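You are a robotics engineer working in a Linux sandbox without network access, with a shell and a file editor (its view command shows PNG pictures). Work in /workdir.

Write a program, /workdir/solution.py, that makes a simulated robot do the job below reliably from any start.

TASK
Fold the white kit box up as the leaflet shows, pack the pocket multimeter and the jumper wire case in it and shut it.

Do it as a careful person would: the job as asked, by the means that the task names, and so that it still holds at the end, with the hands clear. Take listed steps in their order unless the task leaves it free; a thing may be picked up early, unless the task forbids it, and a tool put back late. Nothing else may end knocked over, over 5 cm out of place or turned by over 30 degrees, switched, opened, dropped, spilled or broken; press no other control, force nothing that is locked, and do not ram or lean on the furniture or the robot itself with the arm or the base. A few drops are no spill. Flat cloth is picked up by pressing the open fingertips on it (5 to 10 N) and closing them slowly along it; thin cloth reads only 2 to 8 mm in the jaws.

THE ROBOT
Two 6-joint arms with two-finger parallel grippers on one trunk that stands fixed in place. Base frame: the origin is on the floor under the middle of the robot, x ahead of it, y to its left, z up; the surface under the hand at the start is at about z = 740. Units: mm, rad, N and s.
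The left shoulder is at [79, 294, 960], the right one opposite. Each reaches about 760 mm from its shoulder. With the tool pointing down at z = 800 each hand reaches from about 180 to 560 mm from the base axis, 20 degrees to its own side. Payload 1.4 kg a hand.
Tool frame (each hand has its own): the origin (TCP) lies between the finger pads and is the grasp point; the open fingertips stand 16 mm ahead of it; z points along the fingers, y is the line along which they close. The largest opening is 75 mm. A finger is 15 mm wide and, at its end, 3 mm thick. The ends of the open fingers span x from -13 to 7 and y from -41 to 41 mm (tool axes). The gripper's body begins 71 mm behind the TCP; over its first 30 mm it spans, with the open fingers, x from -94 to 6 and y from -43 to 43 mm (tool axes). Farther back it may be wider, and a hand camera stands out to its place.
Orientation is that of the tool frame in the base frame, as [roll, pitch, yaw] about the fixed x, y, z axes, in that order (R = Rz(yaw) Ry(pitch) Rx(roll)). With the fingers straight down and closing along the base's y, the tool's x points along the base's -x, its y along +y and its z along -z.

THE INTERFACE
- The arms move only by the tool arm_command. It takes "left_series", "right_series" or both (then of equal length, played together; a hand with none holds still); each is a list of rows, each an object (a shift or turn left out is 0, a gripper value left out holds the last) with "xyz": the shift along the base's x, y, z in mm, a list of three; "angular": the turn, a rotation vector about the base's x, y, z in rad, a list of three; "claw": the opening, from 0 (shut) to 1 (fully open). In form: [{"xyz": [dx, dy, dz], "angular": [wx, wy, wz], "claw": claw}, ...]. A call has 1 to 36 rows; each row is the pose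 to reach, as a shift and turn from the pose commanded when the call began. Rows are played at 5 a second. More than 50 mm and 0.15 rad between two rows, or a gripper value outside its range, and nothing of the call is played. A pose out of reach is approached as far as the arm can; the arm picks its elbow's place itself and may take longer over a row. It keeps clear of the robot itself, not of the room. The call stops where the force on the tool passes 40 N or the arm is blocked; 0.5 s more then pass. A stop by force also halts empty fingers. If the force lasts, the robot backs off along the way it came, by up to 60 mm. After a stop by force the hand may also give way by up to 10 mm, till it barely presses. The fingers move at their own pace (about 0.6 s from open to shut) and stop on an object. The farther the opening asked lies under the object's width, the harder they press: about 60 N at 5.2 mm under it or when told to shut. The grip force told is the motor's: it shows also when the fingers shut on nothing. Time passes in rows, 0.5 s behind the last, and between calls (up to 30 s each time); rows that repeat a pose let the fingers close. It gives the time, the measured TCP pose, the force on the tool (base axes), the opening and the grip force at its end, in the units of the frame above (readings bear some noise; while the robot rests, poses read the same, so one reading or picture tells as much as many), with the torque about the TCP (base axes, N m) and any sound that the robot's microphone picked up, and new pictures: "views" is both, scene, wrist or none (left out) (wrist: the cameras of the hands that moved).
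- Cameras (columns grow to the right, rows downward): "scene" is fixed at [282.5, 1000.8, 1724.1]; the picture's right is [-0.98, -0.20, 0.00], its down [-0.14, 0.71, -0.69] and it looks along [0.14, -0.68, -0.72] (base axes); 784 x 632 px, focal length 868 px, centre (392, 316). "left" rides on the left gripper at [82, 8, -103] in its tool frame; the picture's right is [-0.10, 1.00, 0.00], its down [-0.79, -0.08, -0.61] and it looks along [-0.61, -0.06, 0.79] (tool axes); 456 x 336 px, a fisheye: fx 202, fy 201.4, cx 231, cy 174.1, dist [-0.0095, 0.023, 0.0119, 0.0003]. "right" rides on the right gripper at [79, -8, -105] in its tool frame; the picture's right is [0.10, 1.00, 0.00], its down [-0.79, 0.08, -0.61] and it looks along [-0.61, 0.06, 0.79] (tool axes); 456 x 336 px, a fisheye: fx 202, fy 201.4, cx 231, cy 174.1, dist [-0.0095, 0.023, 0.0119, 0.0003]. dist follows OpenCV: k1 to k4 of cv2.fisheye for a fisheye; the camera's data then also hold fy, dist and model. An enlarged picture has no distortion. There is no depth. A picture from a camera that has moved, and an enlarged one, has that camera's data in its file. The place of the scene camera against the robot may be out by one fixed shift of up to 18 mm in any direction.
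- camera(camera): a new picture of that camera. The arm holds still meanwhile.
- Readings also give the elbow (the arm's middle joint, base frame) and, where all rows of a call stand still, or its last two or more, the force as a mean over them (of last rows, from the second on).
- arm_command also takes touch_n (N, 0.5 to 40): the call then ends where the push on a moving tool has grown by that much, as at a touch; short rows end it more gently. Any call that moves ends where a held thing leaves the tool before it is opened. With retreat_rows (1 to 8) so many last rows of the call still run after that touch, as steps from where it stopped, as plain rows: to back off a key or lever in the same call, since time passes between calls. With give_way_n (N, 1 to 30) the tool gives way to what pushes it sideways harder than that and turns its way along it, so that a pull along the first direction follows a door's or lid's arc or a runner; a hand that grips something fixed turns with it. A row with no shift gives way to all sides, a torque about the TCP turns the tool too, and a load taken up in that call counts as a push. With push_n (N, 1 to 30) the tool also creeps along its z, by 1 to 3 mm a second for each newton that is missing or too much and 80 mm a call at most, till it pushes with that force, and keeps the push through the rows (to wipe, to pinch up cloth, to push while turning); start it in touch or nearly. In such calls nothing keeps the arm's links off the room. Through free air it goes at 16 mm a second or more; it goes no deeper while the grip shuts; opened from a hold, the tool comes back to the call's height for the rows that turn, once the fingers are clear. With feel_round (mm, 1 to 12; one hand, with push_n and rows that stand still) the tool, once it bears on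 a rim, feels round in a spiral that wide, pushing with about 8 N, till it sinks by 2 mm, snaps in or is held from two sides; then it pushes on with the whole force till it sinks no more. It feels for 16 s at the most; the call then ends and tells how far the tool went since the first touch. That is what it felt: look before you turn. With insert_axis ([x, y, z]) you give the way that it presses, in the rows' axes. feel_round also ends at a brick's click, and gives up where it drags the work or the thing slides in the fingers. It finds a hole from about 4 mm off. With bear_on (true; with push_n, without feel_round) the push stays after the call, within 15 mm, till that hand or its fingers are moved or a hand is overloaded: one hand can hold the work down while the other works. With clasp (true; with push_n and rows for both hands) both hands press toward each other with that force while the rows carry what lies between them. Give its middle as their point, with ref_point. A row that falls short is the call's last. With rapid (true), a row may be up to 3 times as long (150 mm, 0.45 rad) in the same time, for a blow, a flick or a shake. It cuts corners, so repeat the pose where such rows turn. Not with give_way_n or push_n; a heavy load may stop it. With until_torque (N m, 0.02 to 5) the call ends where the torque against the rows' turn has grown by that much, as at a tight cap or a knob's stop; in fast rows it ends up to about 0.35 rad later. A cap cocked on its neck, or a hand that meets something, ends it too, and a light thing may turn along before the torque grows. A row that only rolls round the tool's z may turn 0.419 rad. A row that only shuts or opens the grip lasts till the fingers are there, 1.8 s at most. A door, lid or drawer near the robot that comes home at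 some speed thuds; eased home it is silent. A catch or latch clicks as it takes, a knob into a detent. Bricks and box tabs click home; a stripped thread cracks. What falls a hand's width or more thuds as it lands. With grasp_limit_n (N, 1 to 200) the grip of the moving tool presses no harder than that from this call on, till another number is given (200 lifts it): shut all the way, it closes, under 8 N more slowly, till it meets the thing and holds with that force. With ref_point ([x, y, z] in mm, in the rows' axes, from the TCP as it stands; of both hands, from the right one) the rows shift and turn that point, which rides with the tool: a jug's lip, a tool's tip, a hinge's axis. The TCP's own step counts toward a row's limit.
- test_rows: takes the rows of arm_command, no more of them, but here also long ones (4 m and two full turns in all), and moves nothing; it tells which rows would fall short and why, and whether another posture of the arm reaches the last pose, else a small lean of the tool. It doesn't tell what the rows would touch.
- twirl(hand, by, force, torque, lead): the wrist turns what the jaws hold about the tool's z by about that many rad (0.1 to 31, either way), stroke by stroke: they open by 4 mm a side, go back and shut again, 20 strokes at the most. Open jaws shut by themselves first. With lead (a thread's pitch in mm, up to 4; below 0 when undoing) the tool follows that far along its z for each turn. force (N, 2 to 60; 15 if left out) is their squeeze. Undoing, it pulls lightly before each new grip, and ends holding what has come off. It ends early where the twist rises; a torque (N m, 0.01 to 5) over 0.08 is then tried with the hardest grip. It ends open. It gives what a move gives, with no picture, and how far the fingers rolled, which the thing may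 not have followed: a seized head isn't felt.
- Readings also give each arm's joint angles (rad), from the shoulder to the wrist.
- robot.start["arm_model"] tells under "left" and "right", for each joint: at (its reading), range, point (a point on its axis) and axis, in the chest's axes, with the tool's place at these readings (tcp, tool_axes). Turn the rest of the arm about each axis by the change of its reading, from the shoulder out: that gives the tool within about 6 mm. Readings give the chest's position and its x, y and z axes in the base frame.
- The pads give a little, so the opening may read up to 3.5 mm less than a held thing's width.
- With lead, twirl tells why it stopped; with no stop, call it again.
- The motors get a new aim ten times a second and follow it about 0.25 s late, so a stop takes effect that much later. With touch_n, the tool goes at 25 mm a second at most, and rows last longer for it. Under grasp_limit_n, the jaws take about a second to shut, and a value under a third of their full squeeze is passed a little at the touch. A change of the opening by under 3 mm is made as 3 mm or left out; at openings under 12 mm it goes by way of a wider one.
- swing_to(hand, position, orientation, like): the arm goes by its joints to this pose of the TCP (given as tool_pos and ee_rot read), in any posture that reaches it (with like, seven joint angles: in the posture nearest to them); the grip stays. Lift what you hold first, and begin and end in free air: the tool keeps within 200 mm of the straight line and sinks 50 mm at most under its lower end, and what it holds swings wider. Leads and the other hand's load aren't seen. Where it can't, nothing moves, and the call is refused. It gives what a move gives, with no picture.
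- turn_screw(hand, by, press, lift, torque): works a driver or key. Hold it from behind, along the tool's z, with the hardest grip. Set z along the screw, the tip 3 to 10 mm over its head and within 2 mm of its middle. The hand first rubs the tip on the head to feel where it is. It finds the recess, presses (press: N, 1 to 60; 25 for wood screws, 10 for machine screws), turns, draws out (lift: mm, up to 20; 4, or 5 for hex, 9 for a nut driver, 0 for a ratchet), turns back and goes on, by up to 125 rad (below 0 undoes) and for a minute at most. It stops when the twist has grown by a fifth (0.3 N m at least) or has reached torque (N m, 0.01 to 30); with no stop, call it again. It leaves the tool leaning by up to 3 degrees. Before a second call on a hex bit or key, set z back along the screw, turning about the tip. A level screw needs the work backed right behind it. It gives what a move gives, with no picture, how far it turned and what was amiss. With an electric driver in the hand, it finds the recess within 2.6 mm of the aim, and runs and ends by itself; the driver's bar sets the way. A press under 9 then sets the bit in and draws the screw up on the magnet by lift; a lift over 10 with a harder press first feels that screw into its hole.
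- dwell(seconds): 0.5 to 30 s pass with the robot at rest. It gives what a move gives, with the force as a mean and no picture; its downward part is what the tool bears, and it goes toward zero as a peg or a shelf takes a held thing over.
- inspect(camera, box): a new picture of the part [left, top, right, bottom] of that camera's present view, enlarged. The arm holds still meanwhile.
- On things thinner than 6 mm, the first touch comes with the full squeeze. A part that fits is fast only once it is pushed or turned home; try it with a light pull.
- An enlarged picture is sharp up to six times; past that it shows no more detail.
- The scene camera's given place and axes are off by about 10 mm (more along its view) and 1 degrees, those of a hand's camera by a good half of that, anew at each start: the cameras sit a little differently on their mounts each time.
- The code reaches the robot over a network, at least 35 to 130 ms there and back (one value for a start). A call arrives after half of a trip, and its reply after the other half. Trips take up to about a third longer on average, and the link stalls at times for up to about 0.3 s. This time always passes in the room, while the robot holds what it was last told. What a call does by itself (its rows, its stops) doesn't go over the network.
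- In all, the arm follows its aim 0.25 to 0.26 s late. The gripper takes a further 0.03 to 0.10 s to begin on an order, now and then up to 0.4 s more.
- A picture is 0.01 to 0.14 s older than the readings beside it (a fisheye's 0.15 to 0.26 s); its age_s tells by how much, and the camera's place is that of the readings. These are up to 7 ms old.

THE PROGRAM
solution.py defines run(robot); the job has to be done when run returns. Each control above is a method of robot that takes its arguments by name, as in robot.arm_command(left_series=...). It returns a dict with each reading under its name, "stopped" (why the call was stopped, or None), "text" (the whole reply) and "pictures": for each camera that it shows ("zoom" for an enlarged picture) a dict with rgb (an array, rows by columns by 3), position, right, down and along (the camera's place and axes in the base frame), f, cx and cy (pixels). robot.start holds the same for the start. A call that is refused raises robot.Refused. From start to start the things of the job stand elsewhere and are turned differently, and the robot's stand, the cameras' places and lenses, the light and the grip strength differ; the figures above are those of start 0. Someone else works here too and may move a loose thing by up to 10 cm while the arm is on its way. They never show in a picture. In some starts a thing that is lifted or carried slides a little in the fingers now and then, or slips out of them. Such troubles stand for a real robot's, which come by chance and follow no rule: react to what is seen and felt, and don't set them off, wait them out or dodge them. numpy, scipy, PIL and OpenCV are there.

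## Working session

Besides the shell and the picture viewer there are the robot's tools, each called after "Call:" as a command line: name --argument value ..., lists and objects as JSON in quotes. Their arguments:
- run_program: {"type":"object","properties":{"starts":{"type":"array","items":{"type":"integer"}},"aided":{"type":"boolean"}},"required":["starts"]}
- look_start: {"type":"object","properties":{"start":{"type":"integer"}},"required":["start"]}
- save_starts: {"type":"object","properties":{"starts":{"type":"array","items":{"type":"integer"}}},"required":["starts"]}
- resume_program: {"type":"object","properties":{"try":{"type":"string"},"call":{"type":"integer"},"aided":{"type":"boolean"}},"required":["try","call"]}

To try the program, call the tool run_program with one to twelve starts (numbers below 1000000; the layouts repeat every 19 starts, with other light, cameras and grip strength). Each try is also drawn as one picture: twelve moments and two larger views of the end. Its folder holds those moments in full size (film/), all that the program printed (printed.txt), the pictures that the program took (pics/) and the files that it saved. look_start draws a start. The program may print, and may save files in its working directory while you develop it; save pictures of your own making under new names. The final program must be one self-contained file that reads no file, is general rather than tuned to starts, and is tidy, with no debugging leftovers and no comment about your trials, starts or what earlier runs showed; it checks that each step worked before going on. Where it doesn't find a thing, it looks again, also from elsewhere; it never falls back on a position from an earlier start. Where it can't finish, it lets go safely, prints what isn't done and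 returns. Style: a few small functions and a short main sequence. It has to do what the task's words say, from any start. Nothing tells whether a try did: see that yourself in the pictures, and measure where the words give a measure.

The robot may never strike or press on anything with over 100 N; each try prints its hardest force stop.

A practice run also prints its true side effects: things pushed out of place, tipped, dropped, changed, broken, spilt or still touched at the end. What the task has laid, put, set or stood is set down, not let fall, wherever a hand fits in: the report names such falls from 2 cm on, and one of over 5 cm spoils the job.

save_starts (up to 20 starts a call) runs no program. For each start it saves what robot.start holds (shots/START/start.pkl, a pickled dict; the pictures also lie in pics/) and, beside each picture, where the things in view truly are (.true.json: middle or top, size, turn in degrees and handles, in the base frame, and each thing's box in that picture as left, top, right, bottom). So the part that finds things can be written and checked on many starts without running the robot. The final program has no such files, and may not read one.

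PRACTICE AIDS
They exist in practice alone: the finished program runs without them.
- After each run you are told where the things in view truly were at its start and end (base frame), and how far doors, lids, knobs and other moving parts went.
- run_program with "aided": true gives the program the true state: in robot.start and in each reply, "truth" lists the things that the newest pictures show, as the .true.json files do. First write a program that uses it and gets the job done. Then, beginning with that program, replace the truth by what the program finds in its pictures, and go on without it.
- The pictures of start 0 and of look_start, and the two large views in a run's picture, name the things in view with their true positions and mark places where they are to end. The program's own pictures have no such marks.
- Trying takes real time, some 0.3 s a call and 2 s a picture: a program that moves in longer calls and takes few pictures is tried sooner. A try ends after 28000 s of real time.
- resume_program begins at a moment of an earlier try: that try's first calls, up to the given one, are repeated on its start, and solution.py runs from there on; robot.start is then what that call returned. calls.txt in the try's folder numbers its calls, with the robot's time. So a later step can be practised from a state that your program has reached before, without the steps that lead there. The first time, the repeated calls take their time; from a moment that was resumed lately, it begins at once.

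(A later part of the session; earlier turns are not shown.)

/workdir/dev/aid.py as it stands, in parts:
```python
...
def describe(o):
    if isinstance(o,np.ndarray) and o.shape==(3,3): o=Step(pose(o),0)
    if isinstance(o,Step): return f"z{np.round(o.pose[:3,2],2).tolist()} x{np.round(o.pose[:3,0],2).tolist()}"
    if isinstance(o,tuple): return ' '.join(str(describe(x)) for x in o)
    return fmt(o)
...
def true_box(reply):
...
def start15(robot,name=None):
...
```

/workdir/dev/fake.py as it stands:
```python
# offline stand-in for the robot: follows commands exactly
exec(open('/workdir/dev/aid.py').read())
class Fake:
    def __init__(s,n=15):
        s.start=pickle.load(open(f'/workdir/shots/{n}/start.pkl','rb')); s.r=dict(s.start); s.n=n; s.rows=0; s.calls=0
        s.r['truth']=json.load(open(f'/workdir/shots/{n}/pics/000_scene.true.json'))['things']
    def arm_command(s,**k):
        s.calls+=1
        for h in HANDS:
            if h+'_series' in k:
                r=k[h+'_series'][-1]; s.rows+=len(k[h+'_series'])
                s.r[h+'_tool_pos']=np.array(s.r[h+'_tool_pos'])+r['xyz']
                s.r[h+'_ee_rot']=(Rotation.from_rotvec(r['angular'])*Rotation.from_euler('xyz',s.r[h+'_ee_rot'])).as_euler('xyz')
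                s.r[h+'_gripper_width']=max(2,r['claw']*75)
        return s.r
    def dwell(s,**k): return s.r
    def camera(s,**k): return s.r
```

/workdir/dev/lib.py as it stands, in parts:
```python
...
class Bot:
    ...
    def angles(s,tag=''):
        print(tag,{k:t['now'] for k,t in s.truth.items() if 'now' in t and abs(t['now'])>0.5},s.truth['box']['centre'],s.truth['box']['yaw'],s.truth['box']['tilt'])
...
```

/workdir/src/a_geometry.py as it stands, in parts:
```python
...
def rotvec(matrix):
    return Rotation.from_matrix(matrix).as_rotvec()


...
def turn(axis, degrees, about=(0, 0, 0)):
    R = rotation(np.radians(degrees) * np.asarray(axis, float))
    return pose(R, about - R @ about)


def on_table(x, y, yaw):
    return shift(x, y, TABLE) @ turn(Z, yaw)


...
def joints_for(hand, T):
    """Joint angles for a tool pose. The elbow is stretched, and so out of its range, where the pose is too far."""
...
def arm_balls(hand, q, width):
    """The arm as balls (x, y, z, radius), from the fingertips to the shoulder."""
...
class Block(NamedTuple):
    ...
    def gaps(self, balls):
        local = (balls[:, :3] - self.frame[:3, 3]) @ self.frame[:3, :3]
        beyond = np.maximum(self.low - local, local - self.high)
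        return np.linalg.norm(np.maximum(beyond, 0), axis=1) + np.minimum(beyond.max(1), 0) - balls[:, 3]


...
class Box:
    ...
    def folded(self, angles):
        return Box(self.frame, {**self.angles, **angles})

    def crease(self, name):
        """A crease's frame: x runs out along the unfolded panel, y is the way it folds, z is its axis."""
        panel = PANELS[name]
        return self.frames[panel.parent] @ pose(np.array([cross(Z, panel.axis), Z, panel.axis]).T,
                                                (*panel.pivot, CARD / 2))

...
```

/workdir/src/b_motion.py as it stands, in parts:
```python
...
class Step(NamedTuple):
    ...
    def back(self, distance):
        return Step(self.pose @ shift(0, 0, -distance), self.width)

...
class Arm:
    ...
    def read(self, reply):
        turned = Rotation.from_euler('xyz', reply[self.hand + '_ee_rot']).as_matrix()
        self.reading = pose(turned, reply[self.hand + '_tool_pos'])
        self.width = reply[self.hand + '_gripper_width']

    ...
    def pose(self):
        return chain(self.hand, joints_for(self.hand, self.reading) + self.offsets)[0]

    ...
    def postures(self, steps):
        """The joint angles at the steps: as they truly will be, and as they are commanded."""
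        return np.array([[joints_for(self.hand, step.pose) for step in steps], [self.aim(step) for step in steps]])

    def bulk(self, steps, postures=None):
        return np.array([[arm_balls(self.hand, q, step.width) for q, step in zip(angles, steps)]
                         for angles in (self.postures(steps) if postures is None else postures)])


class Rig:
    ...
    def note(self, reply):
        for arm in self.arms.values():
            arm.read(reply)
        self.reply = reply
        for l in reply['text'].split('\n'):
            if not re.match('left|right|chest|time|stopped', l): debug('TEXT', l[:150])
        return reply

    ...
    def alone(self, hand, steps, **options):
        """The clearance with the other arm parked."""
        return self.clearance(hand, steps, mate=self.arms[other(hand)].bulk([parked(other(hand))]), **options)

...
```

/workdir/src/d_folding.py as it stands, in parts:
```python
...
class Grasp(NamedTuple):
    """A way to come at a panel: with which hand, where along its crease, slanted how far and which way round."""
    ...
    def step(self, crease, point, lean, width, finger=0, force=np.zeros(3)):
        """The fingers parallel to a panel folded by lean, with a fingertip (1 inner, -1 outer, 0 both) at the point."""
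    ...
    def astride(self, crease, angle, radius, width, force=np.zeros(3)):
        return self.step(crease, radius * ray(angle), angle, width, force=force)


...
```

Call:
resume_program --try "058_start15" --call 372 --aided true

```text
start 15: the program ran to its end; ended at 1125 s after 215 calls; force stops 0; side effects: none; picture: runs/059_start15/film.png
truly, at the start (base frame, mm): white kit box middle [408.0, 105.0, 741.0], turned 5.0 degrees; pocket multimeter middle [339.0, -268.0, 751.0], turned -165.0 degrees; white kit box inside top [408.0, 107.0, 743.0], turned 5.0 degrees; jumper wire case middle [467.0, -211.0, 749.0], turned 131.0 degrees; white kit box inner wall middle [421.0, -53.0, 741.0], turned to 0.0 degrees (shut 90.0, open 0.0); white kit box wall top middle [419.0, -26.0, 741.0], turned to -0.0 degrees (shut 90.0, open 0.0); white kit box left front ear middle [297.0, -12.0, 741.0], turned to -0.0 degrees (shut 90.0, open 0.0); white kit box lid flap middle [383.0, 405.0, 741.0], turned to 0.0 degrees (shut 90.0, open 0.0); white kit box front wall middle [417.0, 0.0, 741.0], turned to -0.0 degrees (shut 90.0, open 0.0); white kit box left lid wing middle [281.0, 304.0, 741.0], turned to 0.0 degrees (shut 90.0, open 0.0); white kit box lid middle [391.0, 310.0, 741.0], turned to 0.0 degrees (shut 90.0, open 0.0); white kit box right front ear middle [537.0, 8.0, 741.0], turned to -0.0 degrees (shut 90.0, open 0.0); white kit box left back ear middle [280.0, 200.0, 741.0], turned to 0.0 degrees (shut 90.0, open 0.0); white kit box left side middle [288.0, 95.0, 741.0], turned to 0.0 degrees (shut 90.0, open 0.0); white kit box right lid wing middle [501.0, 322.0, 741.0], turned to 0.0 degrees (shut 90.0, open 0.0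); white kit box back wall middle [399.0, 210.0, 741.0], turned to -0.0 degrees (shut 90.0, open 0.0)
truly, at the end (base frame, mm): white kit box middle [357.0, 76.0, 741.0], turned 0.0 degrees; pocket multimeter middle [339.0, -268.0, 751.0], turned -165.0 degrees; white kit box inside top [357.0, 77.0, 743.0], turned 0.0 degrees; jumper wire case middle [467.0, -211.0, 749.0], turned 131.0 degrees; white kit box lid flap middle [360.0, 366.0, 759.0], turned to 63.8 degrees (shut 90.0, open 0.0); white kit box lid middle [359.0, 281.0, 741.0], turned to -0.0 degrees (shut 90.0, open 0.0); white kit box left lid wing middle [249.0, 285.0, 742.0], turned to 0.3 degrees (shut 90.0, open 0.0); white kit box right lid wing middle [469.0, 283.0, 742.0], turned to 0.4 degrees (shut 90.0, open 0.0); white kit box back wall middle [358.0, 181.0, 741.0], turned to -0.0 degrees (shut 90.0, open 0.0); white kit box left back ear middle [287.0, 156.0, 766.0], turned to 87.2 degrees (shut 90.0, open 0.0); white kit box right back ear middle [429.0, 155.0, 766.0], turned to 85.6 degrees (shut 90.0, open 0.0); white kit box left side middle [260.0, 76.0, 765.0], turned to 88.7 degrees (shut 90.0, open 0.0); white kit box right side middle [455.0, 75.0, 765.0], turned to 88.6 degrees (shut 90.0, open 0.0); white kit box inner wall middle [357.0, 1.0, 767.0], turned to 101.1 degrees (shut 90.0, open 0.0); white kit box wall top middle [357.0, -3.0, 789.0], turned to 77.9 degrees (shut 90.0, open 0.0); white kit box front wall middle [357.0, -6.0, 765.0], turned to 89.5 degrees (shut 90.0, open 0.0)
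truly, parts that move: white kit box inner wall turns from 90 (shut) to 0 (open) degrees: 0 at the start, 0 to 101.1 on the way, 101.1 at the end; white kit box wall top turns from 90 (shut) to 0 (open) degrees: -0 at the start, -0 to 78.6 on the way, 77.9 at the end; white kit box left front ear turns from 90 (shut) to 0 (open) degrees: -0 at the start, -0 to 89.9 on the way, 89.6 at the end; white kit box lid flap turns from 90 (shut) to 0 (open) degrees: 0 at the start, 0 to 119.1 on the way, 63.8 at the end; white kit box front wall turns from 90 (shut) to 0 (open) degrees: -0 at the start, -0 to 89.5 on the way, 89.5 at the end; white kit box left lid wing turns from 90 (shut) to 0 (open) degrees: 0 at the start, -0.7 to 0.6 on the way, 0.3 at the end; white kit box lid turns from 90 (shut) to 0 (open) degrees: 0 at the start, -0.1 to 3.3 on the way, -0 at the end; white kit box right front ear turns from 90 (shut) to 0 (open) degrees: -0 at the start, -0 to -0 on the way, -0 at the end
 wt=78 iw=101 lfp=9
plan raise the lid flap left 0 0 -1 56.8 lid
TEXT stops so far: 3
TEXT stops so far: 3
TEXT stops so far: 3
TEXT stops so far: 3
TEXT stops so far: 3
TEXT stops so far: 3
TEXT stops so far: 3
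TEXT stops so far: 3
TEXT stops so far: 3
TEXT stops so far: 3
TEXT stops so far: 3
[1056.1] rocked 360,86,-0.0 rs=89 ls=89 lfe=90 rbe=86 lbe=88 fw=90 wt=78 iw=101 lfp=9| l [ -8. 313.3 18. ][ -7.8 282.9 0.7] e[-1.4 3.1 -6.6][ 0.6 -0.3 0.3] w35.0 F[ 0 2 14]
TEXT stops so far: 3
TEXT stops so far: 3
[1059.0] --> 360,86,-0.0 rs=89 ls=89 lfe=90 rbe=86 lbe=88 fw=90 wt=78 iw=101 lfp=9
plan raise the lid flap left 0 0 -1 56.8 lid
TEXT stops so far: 3
TEXT stops so far: 3
TEXT stops so far: 3
TEXT stops so far: 3
TEXT stops so far: 3
TEXT stops so far: 3
TEXT stops so far: 3
TEXT stops so far: 3
TEXT stops so far: 3
TEXT stops so far: 3
TEXT stops so far: 3
[1084.6] rocked 359,83,-0.2 rs=89 ls=89 lfe=90 rbe=86 lbe=87 fw=90 wt=78 iw=101 lfp=9| l [ -5.5 311.2 17.4][ -5.2 281.8 0.6] e[ 1. 4.4 -6.9][ 0.7 -0.7 0.2] w33.9 F[ 0 2 13]
TEXT stops so far: 3
TEXT stops so far: 3
[1087.4] --> 359,82,-0.2 rs=89 ls=89 lfe=90 rbe=86 lbe=87 fw=90 wt=78 iw=101 lfp=27
plan bend the lid flap left 0 0 -1 60.0 lid
TEXT stops so far: 3
TEXT stops so far: 3
TEXT stops so far: 3
TEXT stops so far: 3
TEXT stops so far: 3
TEXT stops so far: 3
TEXT stops so far: 3
[1098.9] gripped 356,71,-0.8 rs=89 ls=89 lfe=90 rbe=86 lbe=87 fw=90 wt=78 iw=101 lfp=68| l [ -5.6 297. 24.3][ -5.6 291.7 24.9] e[ 0.9 -0.1 0. ][-0.3 -0.2 0.1] w5.4 F[1 0 1]
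TEXT stops so far: 3
TEXT stops so far: 3
[1104.0] down 355,61,-1.0 rs=89 ls=89 lfe=90 rbe=86 lbe=87 fw=90 wt=78 iw=101 lfp=68| l [ -6.2 290.8 25.4][ -6.2 278.7 17.1] e[0.4 4. 6.8][ 2.3 -0.1 -0.6] w14.7 F[2 0 3]
TEXT stops so far: 3
[1105.7] down 355,55,-1.2 rs=89 ls=89 lfe=90 rbe=86 lbe=87 fw=90 wt=78 iw=101 lfp=68| l [ -8.4 290.8 11.5][ -8.3 274.1 4.4] e[-1.4 2.6 -1.2][ 1.1 0.2 -0.3] w18.2 F[1 1 2]
TEXT stops so far: 3
[1106.8] down 355,45,-0.9 rs=89 ls=89 lfe=90 rbe=86 lbe=87 fw=90 wt=78 iw=101 lfp=78| l [ -7.9 299.6 8.2][ -7.8 279.9 1.1] e[-1.9 3. 0.8][ 1.6 0.5 -0.1] w21.0 F[0 1 7]
TEXT stops so far: 3
[1114.4] peak 355,45,-0.9 rs=89 ls=89 lfe=90 rbe=86 lbe=87 fw=90 wt=78 iw=101 lfp=78| l [ -7.9 299.6 8.2][ -7.8 279.8 1.2] e[-1.9 3. 0.9][ 1.6 0.5 -0.1] w21.0 F[0 2 6]
TEXT stops so far: 3
TEXT stops so far: 3
TEXT stops so far: 3
TEXT stops so far: 3
[1123.7] ==> 357,76,-0.5 rs=89 ls=89 lfe=90 rbe=86 lbe=87 fw=90 wt=78 iw=101 lfp=64
CHECKPOINT flaps
```

```bash
cd /workdir && sed -i "s/if not re.match('left|right|chest|time|stopped', l)/if not re.match('left|right|chest|time|stop', l)/" src/b_motion.py; grep -v "^TEXT stops" runs/059_start15/printed.txt | sed 's/rs=8. ls=8. lfe=90 rbe=8. lbe=8. fw=90 wt=78 iw=10.//' | cut -c1-220 | head -48
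```

```text
[771.8] start 358,93,0.4 
plan raise the right lid wing left 65 0 -1 35.4 strain
travel right 1.0 arm
[803.5] rocked 359,93,0.3 | l [ 76.8 221.7 -0.8][ 76.8 221.7 -0.8] e[-21.6 -1.2 -12.5][-0.5 4.6 0.4] w0.0 F[-1 0 19]
[806.7] --> 359,93,0.3 
plan raise the right lid wing left 65 0 -1 35.2 strain
[826.1] rocked 360,93,0.1 | l [ 76.1 222.4 -1. ][ 76.1 222.4 -1. ] e[-22.4 -0.9 -12.4][-0.1 5.2 0.6] w0.0 F[-2 -1 21]
[829.4] --> 360,93,0.1 
plan raise the right lid wing left 65 0 -1 35.1 strain
[848.2] rocked 360,93,-0.1 | l [ 78.6 223.8 -0.9][ 78.6 223.8 -0.9] e[-19.9 0.2 -12.5][-0.2 5. 0.4] w0.0 F[-2 0 19]
[851.4] --> 360,93,-0.1 
plan raise the right lid wing left 65 0 -1 35.0 strain
[870.1] rocked 360,93,0.0 | l [ 77.3 222.7 -1. ][ 77.3 222.7 -1. ] e[-22.2 -0.2 -12.6][-0.7 4.7 0.6] w0.0 F[-1 -1 20]
[873.4] --> 360,93,0.1 
plan bend the right lid wing left 65 0 -1 69.6 joints
[887.1] gripped 358,92,1.3 | l [102.6 222.9 36.4][102.6 222.9 36.4] e[ 0.2 0.8 -2.9][0.1 0.2 0.2] w0.0 F[1 0 0]
[892.7] down 358,92,1.3 | l [ 56.2 224.4 15.6][ 43.8 224.7 8.9] e[-14.6 1.7 -11. ][ 0.1 3.5 -0.1] w14.1 F[0 0 0]
[894.9] down 357,92,1.2 | l [ 43.2 224. 8.3][ 24.1 224.3 2.4] e[-23.2 1.1 -13. ][-0.1 5. 0.1] w20.0 F[-1 0 1]
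[896.6] down 357,92,1.2 | l [ 45.7 223.9 7.1][ 23.7 224.2 1.5] e[-18.2 0.9 -9.1][-0. 3.7 0.1] w22.7 F[0 0 3]
[904.3] peak 357,92,1.2 | l [ 45.7 223.8 7.1][ 23.7 224.2 1.5] e[-18.2 0.9 -9.1][-0.2 3.7 0.1] w22.7 F[-1 0 3]
[913.9] ==> 357,92,1.2 
plan raise the left lid wing left -80 0 1 7.2 stand
STOP  ["left hand out of reach, approached as far as the arm can: row 3 (row 3: the arm would meet the robot's body; short by 12.0 mm and 0.052 rad)"]
[919.7] rocked 357,92,1.2 | l [-80. 208.5 1.2][-140.9 208.4 -0.9] e[0. 0. 0.][0. 0. 0.] w61.0 F[-1 -2 14]
STOP stopped in row 3 (left hand): the arm was blocked (hand on something outside); the commanded pose is now the measured one []
[923.0] --> 357,92,1.2 
plan raise the left lid wing left -80 0 1 7.2 stand
STOP  ["left hand out of reach, approached as far as the arm can: row 3 (row 3: the arm would meet the robot's body; short by 16.0 mm and 0.052 rad)"]
[927.8] rocked 357,92,1.2 | l [-82.4 205.9 0.9][-143. 205.8 -0.5] e[0. 0. 0.][0. 0. 0.] w60.6 F[-2 -2 18]
STOP stopped in row 2 (left hand): the arm was blocked (hand on something outside); the commanded pose is now the measured one []
[931.0] --> 357,92,1.2 
plan raise the left lid wing left -80 0 1 7.2 stand
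STOP  ["left hand out of reach, approached as far as the arm can: row 3 (row 3: the arm would meet the robot's body; short by 13.0 mm and 0.052 rad)"]
[935.8] rocked 357,92,1.2 | l [-81.4 205. 1. ][-142. 204.9 -0.9] e[0. 0. 0.][0. 0. 0.] w60.6 F[-3 -1 17]
[938.4] --> 357,92,1.2 
plan raise the left lid wing left -80 0 1 7.2 stand
STOP  ["left hand out of reach, approached as far as the arm can: row 1 (row 1: the arm would meet the robot's body; short by 9.0 mm and 0.035 rad)"]
[943.4] rocked 357,92,1.2 | l [-94.6 205.1 0.8][-155.5 204.6 2.3] e[0. 0. 0.][0. 0. 0.] w61.0 F[-6 -6 27]
STOP stopped in row 4 (left hand): the arm was blocked (arm near the robot's body); the commanded pose is now the measured one ["left hand out of reach, approached as far as the arm can: row 4 (row 4: the arm would meet 
[947.0] --> 358,92,1.2 
plan bend the left lid wing left -80 0 1 19.4 stand
[958.5] gripped 360,91,0.2 | l [-102.5 206.9 38.8][-102.5 206.9 38.8] e[-1.2 -0.4 -0.2][-0.1 0.1 0. ] w0.0 F[ 0 -1 1]
[963.6] down 360,91,0.2 | l [-50.5 205.6 12.3][-62.7 205.6 19.3] e[ 7.2 -2.2 -7.5][-0.7 -2. -0.2] w14.1 F[2 0 0]
[965.8] down 360,91,0.2 | l [-35.5 204.4 6.7][-54.4 204.3 13.3] e[11.5 -3.5 -8.3][-1.2 -2.6 -0.3] w20.0 F[1 1 0]
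[966.9] down 360,91,0.3 | l [-29.7 204.1 2.5][-51.8 204. 8.6] e[11.5 -3.8 -7.6][-1.7 -2.5 -0.1] w22.9 F[2 0 0]
[974.5] peak 360,91,0.3 | l [-29.9 203.8 2.4][-52. 203.7 8.5] e[11.3 -4.1 -7.7][-1.7 -2.6 -0.2] w23.0 F[ 1 1 -1]
[983.8] ==> 360,91,0.3 
plan raise the lid flap left 0 0 -1 56.8 lid
```

```bash
cd /workdir && cat > dev/t.py <<'E'
exec(open('/workdir/dev/fake.py').read())
import sys
def peek(*a,**k): pass
def see(rig,tag=''):
    if rig.box is None: rig.box=true_box(rig.robot.camera())
rig=start15(Fake(),'lid'); rig.things={}
def wing(name,box,peak,hand='left'):
    now=box.angles[name]; wall, lid = box.angles['back wall'], box.angles['lid']
    up = np.sign(box.crease(name)[2, 2]); out=[]
    for skew in (20,35,50,65,80):
      for flip in (1,-1):
       for al in (40,70):
        g=Grasp(hand,-al*up,-up*skew,flip)
        for ahead in (0,25,50):
          op=g.step(box.crease(name),24*ray(now),now+ahead,44)
          r0=rig.alone(hand,[op.back(30),op],box=box,moving=[name]); t0=rig.tightest
          if r0<-2: continue
          for lift in (-40,-20,0,20,40):
            r,t=r0,t0
            for sh in (1,.5):
                raised=min(wall+lift*sh,90); b=box.folded({'back wall':raised,'lid':lid+wall+lift*sh-raised})
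                rr=rig.alone(hand,[g.astride(b.crease(name),now+ahead+(peak-now-ahead)*sh,24,0)],box=b,moving=[name])
                if rr<r: r,t=rr,rig.tightest
                if r<-10: break
            out.append((round(r),t[:6],skew,flip,al,ahead,lift))
    return max(out) if out else None
base=dict(zip(['right side','left side','right front ear','left front ear','right back ear','left back ear','front wall','wall top','inner wall'],[90]*9))
for now,peak in ((0,75),(42,155),(0,155)):
  print(now,peak)
  for x,y,yaw in ((360,93,0),(360,0,0),(400,93,0),(400,0,0),(400,50,20),(400,50,-20),(440,50,0)):
    box=Box(on_table(x,y,yaw),{**base,'back wall':42,'lid':9,'left lid wing':now,'right lid wing':now})
    print(x,y,yaw,wing('left lid wing',box,peak),wing('right lid wing',box,peak))
E
time python dev/t.py
```

```text
0 75
360 93 0 (22, 'lid fl', 50, -1, 40, 50, 0) (12, 'joints', 80, -1, 70, 50, 40)
360 0 0 (22, 'lid fl', 50, -1, 40, 50, -20) (31, 'lid', 80, -1, 70, 50, 20)
400 93 0 (25, 'stand', 50, 1, 40, 50, 20) None
400 0 0 (36, 'stand', 65, 1, 40, 50, 20) None
400 50 20 (13, 'stand', 80, 1, 40, 50, 40) (46, 'lid', 80, -1, 40, 25, 20)
400 50 -20 (54, 'stand', 35, -1, 40, 50, 20) None
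440 50 0 (54, 'joints', 50, 1, 40, 50, 20) None
42 155
360 93 0 (-7, 'lid fl', 65, 1, 40, 50, 40) (13, 'stand', 20, -1, 70, 50, -20)
360 0 0 (-7, 'lid fl', 65, 1, 40, 50, 20) (6, 'lid fl', 35, -1, 40, 50, 40)
400 93 0 (-7, 'lid fl', 65, 1, 40, 50, 20) (7, 'joints', 20, -1, 70, 50, -20)
400 0 0 (-7, 'lid fl', 65, 1, 40, 50, 20) (-7, 'lid fl', 65, -1, 40, 50, 40)
400 50 20 (6, 'lid', 35, 1, 70, 50, 0) (6, 'lid fl', 35, -1, 40, 50, 40)
400 50 -20 (-12, 'lid fl', 80, 1, 40, 50, 40) None
440 50 0 (-7, 'lid fl', 65, 1, 40, 50, 20) (-11, 'lid fl', 50, -1, 70, 50, -40)
0 155
360 93 0 (-13, 'joints', 35, -1, 40, 50, -20) (-25, 'joints', 80, -1, 70, 50, 40)
360 0 0 (-7, 'lid fl', 65, 1, 40, 50, 20) (-12, 'lid fl', 80, -1, 40, 50, 40)
400 93 0 (-11, 'lid fl', 50, 1, 70, 50, 0) None
400 0 0 (-7, 'lid fl', 65, 1, 40, 50, 20) None
400 50 20 (-7, 'lid fl', 65, 1, 40, 50, 20) (-7, 'lid fl', 65, -1, 40, 50, 40)
400 50 -20 (-11, 'joints', 80, -1, 40, 0, 0) None
440 50 0 (-7, 'lid fl', 65, 1, 40, 50, 20) None
real	0m8.679s
user	0m8.340s
sys	0m0.153s
```

```bash
cd /workdir && cat > dev/t.py <<'E'
exec(open('/workdir/dev/fake.py').read())
def peek(*a,**k): pass
def see(rig,tag=''):
    if rig.box is None: rig.box=true_box(rig.robot.camera())
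rig=start15(Fake(),'ears'); rig.box=Box(on_table(357,92,1.2),{})
crease=rig.box.crease('left lid wing'); pin=np.array([-16,1.5,0]); a=rig.arms['left']
for along,flip in ((-80,1),(-50,-1)):
  g=Grasp('left',along,0,flip)
  down=g.step(crease,pin,87.2,61,1)
  for st in [down._replace(force=-18*Z,at=down.at*(1,.55,1))]+[g.step(crease,pin,l,53,1,-18*Z) for l in (88,119)]:
    b=a.bulk([st])
    for k in (0,1):
        gp=STAND[0].gaps(b[k,0]); i=gp.argmin(); print(along,flip,describe(st),k,round(gp[i]),i,b[k,0,i], np.round(a.postures([st])[k,0],2).tolist())
E
python dev/t.py; cat dev/body.py | head -60
```

```text
-80 1 z[0.05, 0.0, -1.0] x[-0.02, 1.0, 0.0] 0 51 45 [201.5 288.  813.4  11. ] [0.28, 0.17, 2.73, 0.2, 1.59, -1.27]
-80 1 z[0.05, 0.0, -1.0] x[-0.02, 1.0, 0.0] 1 19 45 [170.  283.6 806.9  11. ] [0.28, 0.21, 2.77, 0.22, 1.51, -1.18]
-80 1 z[0.03, 0.0, -1.0] x[-0.02, 1.0, 0.0] 0 60 45 [210.5 288.2 814.7  11. ] [0.27, 0.19, 2.7, 0.23, 1.58, -1.28]
-80 1 z[0.03, 0.0, -1.0] x[-0.02, 1.0, 0.0] 1 25 45 [175.6 284.4 807.8  11. ] [0.27, 0.23, 2.74, 0.26, 1.5, -1.19]
-80 1 z[-0.48, -0.01, -0.87] x[-0.02, 1.0, 0.0] 0 88 5 [229.9 296.6 770.9   1.6] [0.17, 0.59, 2.13, 0.92, 1.48, -1.4]
-80 1 z[-0.48, -0.01, -0.87] x[-0.02, 1.0, 0.0] 1 111 5 [252.4 284.3 736.5   1.6] [0.17, 0.63, 2.15, 0.72, 1.44, -1.35]
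-50 -1 z[0.05, 0.0, -1.0] x[0.02, -1.0, 0.0] 0 48 36 [199.1 404.  813.4  11. ] [-0.35, 0.17, 2.72, 0.2, 1.56, 1.24]
-50 -1 z[0.05, 0.0, -1.0] x[0.02, -1.0, 0.0] 1 17 36 [167.7 401.3 811.1  11. ] [-0.35, 0.21, 2.76, 0.22, 1.65, 1.33]
-50 -1 z[0.03, 0.0, -1.0] x[0.02, -1.0, 0.0] 0 57 36 [208.1 404.1 814.7  11. ] [-0.34, 0.19, 2.69, 0.23, 1.56, 1.25]
-50 -1 z[0.03, 0.0, -1.0] x[0.02, -1.0, 0.0] 1 22 36 [173.5 401.4 812.   11. ] [-0.34, 0.23, 2.73, 0.26, 1.66, 1.34]
-50 -1 z[-0.48, -0.01, -0.87] x[0.02, -1.0, 0.0] 0 88 0 [229.3 326.6 770.9   1.6] [-0.23, 0.59, 2.12, 0.92, 1.67, 1.39]
-50 -1 z[-0.48, -0.01, -0.87] x[0.02, -1.0, 0.0] 1 114 78 [ 140.5  319.1 1044.9   38. ] [-0.23, 0.64, 2.14, 0.72, 1.73, 1.51]
from kin import *
from scipy.spatial import ConvexHull
import itertools
def frames(T,h):
    s=1 if h=='left' else -1
    x,z=T[:3,0],T[:3,2];W=T[:3,3]-LT*z-OFF*x;w=W-[60,300*s,960]
    rad=unit([w[0],w[1],0]);n=np.array([-rad[1],rad[0],0]);dd=unit(z-(z@n)*n)
    q=ik(T,h);E=np.array([60,300*s,960])+rad*(20+L1*np.sin(q[1]))+np.array([0,0,L1*np.cos(q[1])])
    a=np.cross(dd,n); J4=W-L3*dd
    f=unit(J4-E)
    return T,pose(np.stack([a,-n,dd],1)*[1,1,1],W),pose(np.stack([np.cross(f,n),-n,f],1),J4)
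def box(x0,x1,y0,y1,z0,z1): return np.array(list(itertools.product((x0,x1),(y0,y1),(z0,z1))),float)
def cyl(ax,c,r,a,b,n=10):
    t=np.arange(n)*2*np.pi/n;o=[i for i in range(3) if i!=ax];P=np.zeros((2,n,3))
    P[...,o[0]]=c[0]+r*np.cos(t);P[...,o[1]]=c[1]+r*np.sin(t);P[0,:,ax]=a;P[1,:,ax]=b
    return P.reshape(-1,3)
X0=dict(m=2,fy=22,fx=-94,px0=-94,px1=6,py=43,pz=-88,r6=29,a5=88,r5=30,y4a=-35,y4b=35,r4=30,cx=92,cz=-115,cr=13,bx=-95,a4=65,fw=25)
def parts(h,w,X=X0):
    s=1 if h=='left' else -1
    out=[]
    for g in (1,-1):
        m=np.array([1,g,1]);o=np.array([0,w/2,0])
        out.append(('finger',0,(np.array([(-9,0,16),(6,0,16),(-9,3,16),(6,3,16),(6,0,-25),(6,13,-25),(-36,0,-25),(-36,10,-25)])+o)*m))
        out.append(('heel',0,(np.array([(6,0,-25),(6,13,-25),(-36,0,-25),(-36,10,-25),(X['fx'],0,-55),(X['fx'],X['fy'],-55),(6,X['fy'],-55),(6,0,-66),(6,X['fy'],-66),(X['fx'],0,-66),(X['fx'],X['fy'],-66)])+o)*m))
    out.append(('plate',0,box(X['px0'],X['px1'],-X['py'],X['py'],X['pz'],-71)))
    out.append(('motor',0,cyl(2,(-44.5,0),X['r6'],-195,-88)))
    out.append(('plug',0,box(X['bx'],-70,-12,12,-112,-88)))
    out.append(('stalk',0,box(-20,80,-4+4*s,4+4*s,X['cz']-4,X['cz']+4)))
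    c=X['cr'];out.append(('cam',0,box(-c,c,-c,c,-c,c)@rot([0,-.66,0]).T+[X['cx'],8*s,X['cz']]))
    out.append(('m5',1,cyl(0,(0,0),X['r5'],30,X['a5'])))
    out.append(('m4',1,cyl(1,(0,-74),X['r4'],X['y4a'],X['y4b'])))
    out.append(('link4',1,box(20,X['a4'],-25,25,-65,-25)))
    out.append(('fore',2,box(-25,35,-X['fw'],X['fw'],-200,-20)))
    return out
def prep(P,step=12):
    out=[]
    for name,f,V in P:
        H=ConvexHull(V);pts=[V]
        for i,j in {tuple(sorted((t[k],t[(k+1)%3]))) for t in H.simplices for k in range(3)}:
            n=int(np.linalg.norm(V[i]-V[j])/step)
            if n>1: pts.append(V[i]+(V[j]-V[i])*(np.arange(1,n)/n)[:,None])
        out.append((name,f,np.vstack(pts),np.unique(H.equations.round(5),axis=0),V.mean(0),np.linalg.norm(V-V.mean(0),axis=1).max()))
    return out
def gap(FA,PA,FB,PB):
    best=(60,'','')
    for a in PA:
        ca=app(FA[a[1]],a[4])
        for b in PB:
            if np.linalg.norm(ca-app(FB[b[1]],b[4]))-a[5]-b[5]>best[0]: continue
            M=inv(FB[b[1]])@FA[a[1]]
            d=min((app(M,a[2])@b[3][:,:3].T+b[3][:,3]).max(1).min(),(app(inv(M),b[2])@a[3][:,:3].T+a[3][:,3]).max(1).min())
            if d<best[0]: best=(d,a[0],b[0])
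    return best
```

```bash
cd /workdir && cp solution.py dev/s_flaps.py && cat > solution.py <<'E'
exec(open('/workdir/dev/aid.py').read())
def run(robot):
    rig=Rig(robot); a=rig.arms['left']
    for y,z,yaw,tilt,w in [(300,760,90,0,61),(300,760,90,0,0),(300,700,90,0,61),(300,800,90,0,61),(150,760,90,0,61),(50,760,90,0,61),(50,760,90,0,0),(380,760,-90,0,61),(150,760,180,0,61),(150,760,180,0,0),(150,720,180,0,61),(300,760,180,0,61),(150,760,90,25,20),(50,760,90,25,20),(150,760,180,25,20),(150,760,120,-15,40),(0,760,180,0,40)]:
        R=(turn(Y,-tilt)@turn(Z,yaw+180)@turn(Y,180))[:3,:3]
        xs=np.arange(380,165,-6)
        rows=[{'xyz':(np.array([x,y,z])-a.command[:3,3]).tolist(),'angular':rotvec(R@a.command[:3,:3].T).tolist(),'claw':w/75} for x in xs]
        t=robot.test_rows(left_series=rows)['text']
        m=re.search(r'rows? (\d+)',t)
        k=int(m[1])-1 if m else -1
        b=arm_balls('left',joints_for('left',pose(R,(xs[k],y,z))),w); g=STAND[0].gaps(b); i=g.argmin()
        print(y,z,yaw,tilt,w,'x',xs[k],'gap',round(g[i]),i,b[i],round(joints_for('left',pose(R,(xs[k],y,z)))[2],2),t[:0 if 'body' in t else 160])
    print(t)
E
```

```text
(no output)
```

Call:
run_program --starts '[15]' --aided true

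```text
start 15: the program ran to its end; ended at 1 s after 17 calls; force stops 0; side effects: none; picture: runs/060_start15/film.png
truly, at the start (base frame, mm): white kit box middle [408.0, 105.0, 741.0], turned 5.0 degrees; pocket multimeter middle [339.0, -268.0, 751.0], turned -165.0 degrees; white kit box inside top [408.0, 107.0, 743.0], turned 5.0 degrees; jumper wire case middle [467.0, -211.0, 749.0], turned 131.0 degrees; white kit box inner wall middle [421.0, -53.0, 741.0], turned to 0.0 degrees (shut 90.0, open 0.0); white kit box wall top middle [419.0, -26.0, 741.0], turned to -0.0 degrees (shut 90.0, open 0.0); white kit box left front ear middle [297.0, -12.0, 741.0], turned to -0.0 degrees (shut 90.0, open 0.0); white kit box lid flap middle [383.0, 405.0, 741.0], turned to 0.0 degrees (shut 90.0, open 0.0); white kit box front wall middle [417.0, 0.0, 741.0], turned to -0.0 degrees (shut 90.0, open 0.0); white kit box left lid wing middle [281.0, 304.0, 741.0], turned to 0.0 degrees (shut 90.0, open 0.0); white kit box lid middle [391.0, 310.0, 741.0], turned to 0.0 degrees (shut 90.0, open 0.0); white kit box right front ear middle [537.0, 8.0, 741.0], turned to -0.0 degrees (shut 90.0, open 0.0); white kit box left back ear middle [280.0, 200.0, 741.0], turned to 0.0 degrees (shut 90.0, open 0.0); white kit box left side middle [288.0, 95.0, 741.0], turned to 0.0 degrees (shut 90.0, open 0.0); white kit box right lid wing middle [501.0, 322.0, 741.0], turned to 0.0 degrees (shut 90.0, open 0.0); white kit box back wall middle [399.0, 210.0, 741.0], turned to -0.0 degrees (shut 90.0, open 0.0)
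truly, at the end (base frame, mm): white kit box middle [408.0, 105.0, 741.0], turned 5.0 degrees; pocket multimeter middle [339.0, -268.0, 751.0], turned -165.0 degrees; white kit box inside top [408.0, 107.0, 743.0], turned 5.0 degrees; jumper wire case middle [467.0, -211.0, 749.0], turned 131.0 degrees; white kit box inner wall middle [421.0, -53.0, 741.0], turned to 0.0 degrees (shut 90.0, open 0.0); white kit box wall top middle [419.0, -26.0, 741.0], turned to -0.0 degrees (shut 90.0, open 0.0); white kit box left front ear middle [297.0, -12.0, 741.0], turned to -0.0 degrees (shut 90.0, open 0.0); white kit box lid flap middle [383.0, 405.0, 741.0], turned to 0.0 degrees (shut 90.0, open 0.0); white kit box front wall middle [417.0, 0.0, 741.0], turned to -0.0 degrees (shut 90.0, open 0.0); white kit box left lid wing middle [281.0, 304.0, 741.0], turned to 0.0 degrees (shut 90.0, open 0.0); white kit box lid middle [391.0, 310.0, 741.0], turned to 0.0 degrees (shut 90.0, open 0.0); white kit box right front ear middle [537.0, 8.0, 741.0], turned to -0.0 degrees (shut 90.0, open 0.0); white kit box left back ear middle [280.0, 200.0, 741.0], turned to 0.0 degrees (shut 90.0, open 0.0); white kit box left side middle [288.0, 95.0, 741.0], turned to 0.0 degrees (shut 90.0, open 0.0); white kit box right lid wing middle [501.0, 322.0, 741.0], turned to 0.0 degrees (shut 90.0, open 0.0); white kit box back wall middle [399.0, 210.0, 741.0], turned to -0.0 degrees (shut 90.0, open 0.0)
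truly, parts that move: white kit box inner wall turns from 90 (shut) to 0 (open) degrees: 0 at the start, 0 to 0 on the way, 0 at the end; white kit box wall top turns from 90 (shut) to 0 (open) degrees: -0 at the start, -0 to -0 on the way, -0 at the end; white kit box left front ear turns from 90 (shut) to 0 (open) degrees: -0 at the start, -0 to -0 on the way, -0 at the end; white kit box lid flap turns from 90 (shut) to 0 (open) degrees: 0 at the start, 0 to 0 on the way, 0 at the end; white kit box front wall turns from 90 (shut) to 0 (open) degrees: -0 at the start, -0 to -0 on the way, -0 at the end; white kit box left lid wing turns from 90 (shut) to 0 (open) degrees: 0 at the start, 0 to 0 on the way, 0 at the end; white kit box lid turns from 90 (shut) to 0 (open) degrees: 0 at the start, 0 to 0 on the way, 0 at the end; white kit box right front ear turns from 90 (shut) to 0 (open) degrees: -0 at the start, -0 to -0 on the way, -0 at the end
300 760 90 0 61 x 218 gap 26 37 [176.5 215.  818.   11. ] 2.8 
300 760 90 0 0 x 218 gap 34 46 [184. 215. 840.  10.] 2.8 
300 700 90 0 61 x 188 gap -5 37 [146.5 215.  758.   11. ] 2.93 
300 800 90 0 61 x 218 gap 25 37 [176.5 215.  858.   11. ] 2.73 
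150 760 90 0 61 x 218 gap 25 37 [176.5  65.  818.   11. ] 2.44 
50 760 90 0 61 x 218 gap 26 37 [176.5 -35.  818.   11. ] 2.06 
50 760 90 0 0 x 218 gap 34 46 [184. -35. 840.  10.] 2.06 
380 760 -90 0 61 x 218 gap 26 40 [176.5 425.  818.   11. ] 2.65 
150 760 180 0 61 x 170 gap -43 62 [ 78. 150. 875.  25.] 2.59 every row is in reach
150 760 180 0 0 x 170 gap -43 62 [ 78. 150. 875.  25.] 2.59 every row is in reach
150 720 180 0 61 x 260 gap 3 62 [168. 150. 835.  25.] 2.3 
300 760 180 0 61 x 200 gap -43 62 [108. 300. 875.  25.] 2.71 
150 760 90 25 20 x 242 gap 6 60 [170.2 105.5 914.1  31. ] 2.63 
50 760 90 25 20 x 242 gap 6 60 [170.2   5.5 914.1  31. ] 2.22 
150 760 180 25 20 x 302 gap 5 62 [170.  150.  825.3  25. ] 2.52 
150 760 120 -15 40 x 200 gap 20 62 [185.3 229.7 883.   25. ] 2.26 
0 760 180 0 40 x 170 gap -43 62 [ 78.   0. 875.  25.] 2.05 every row is in reach
every row is in reach
```

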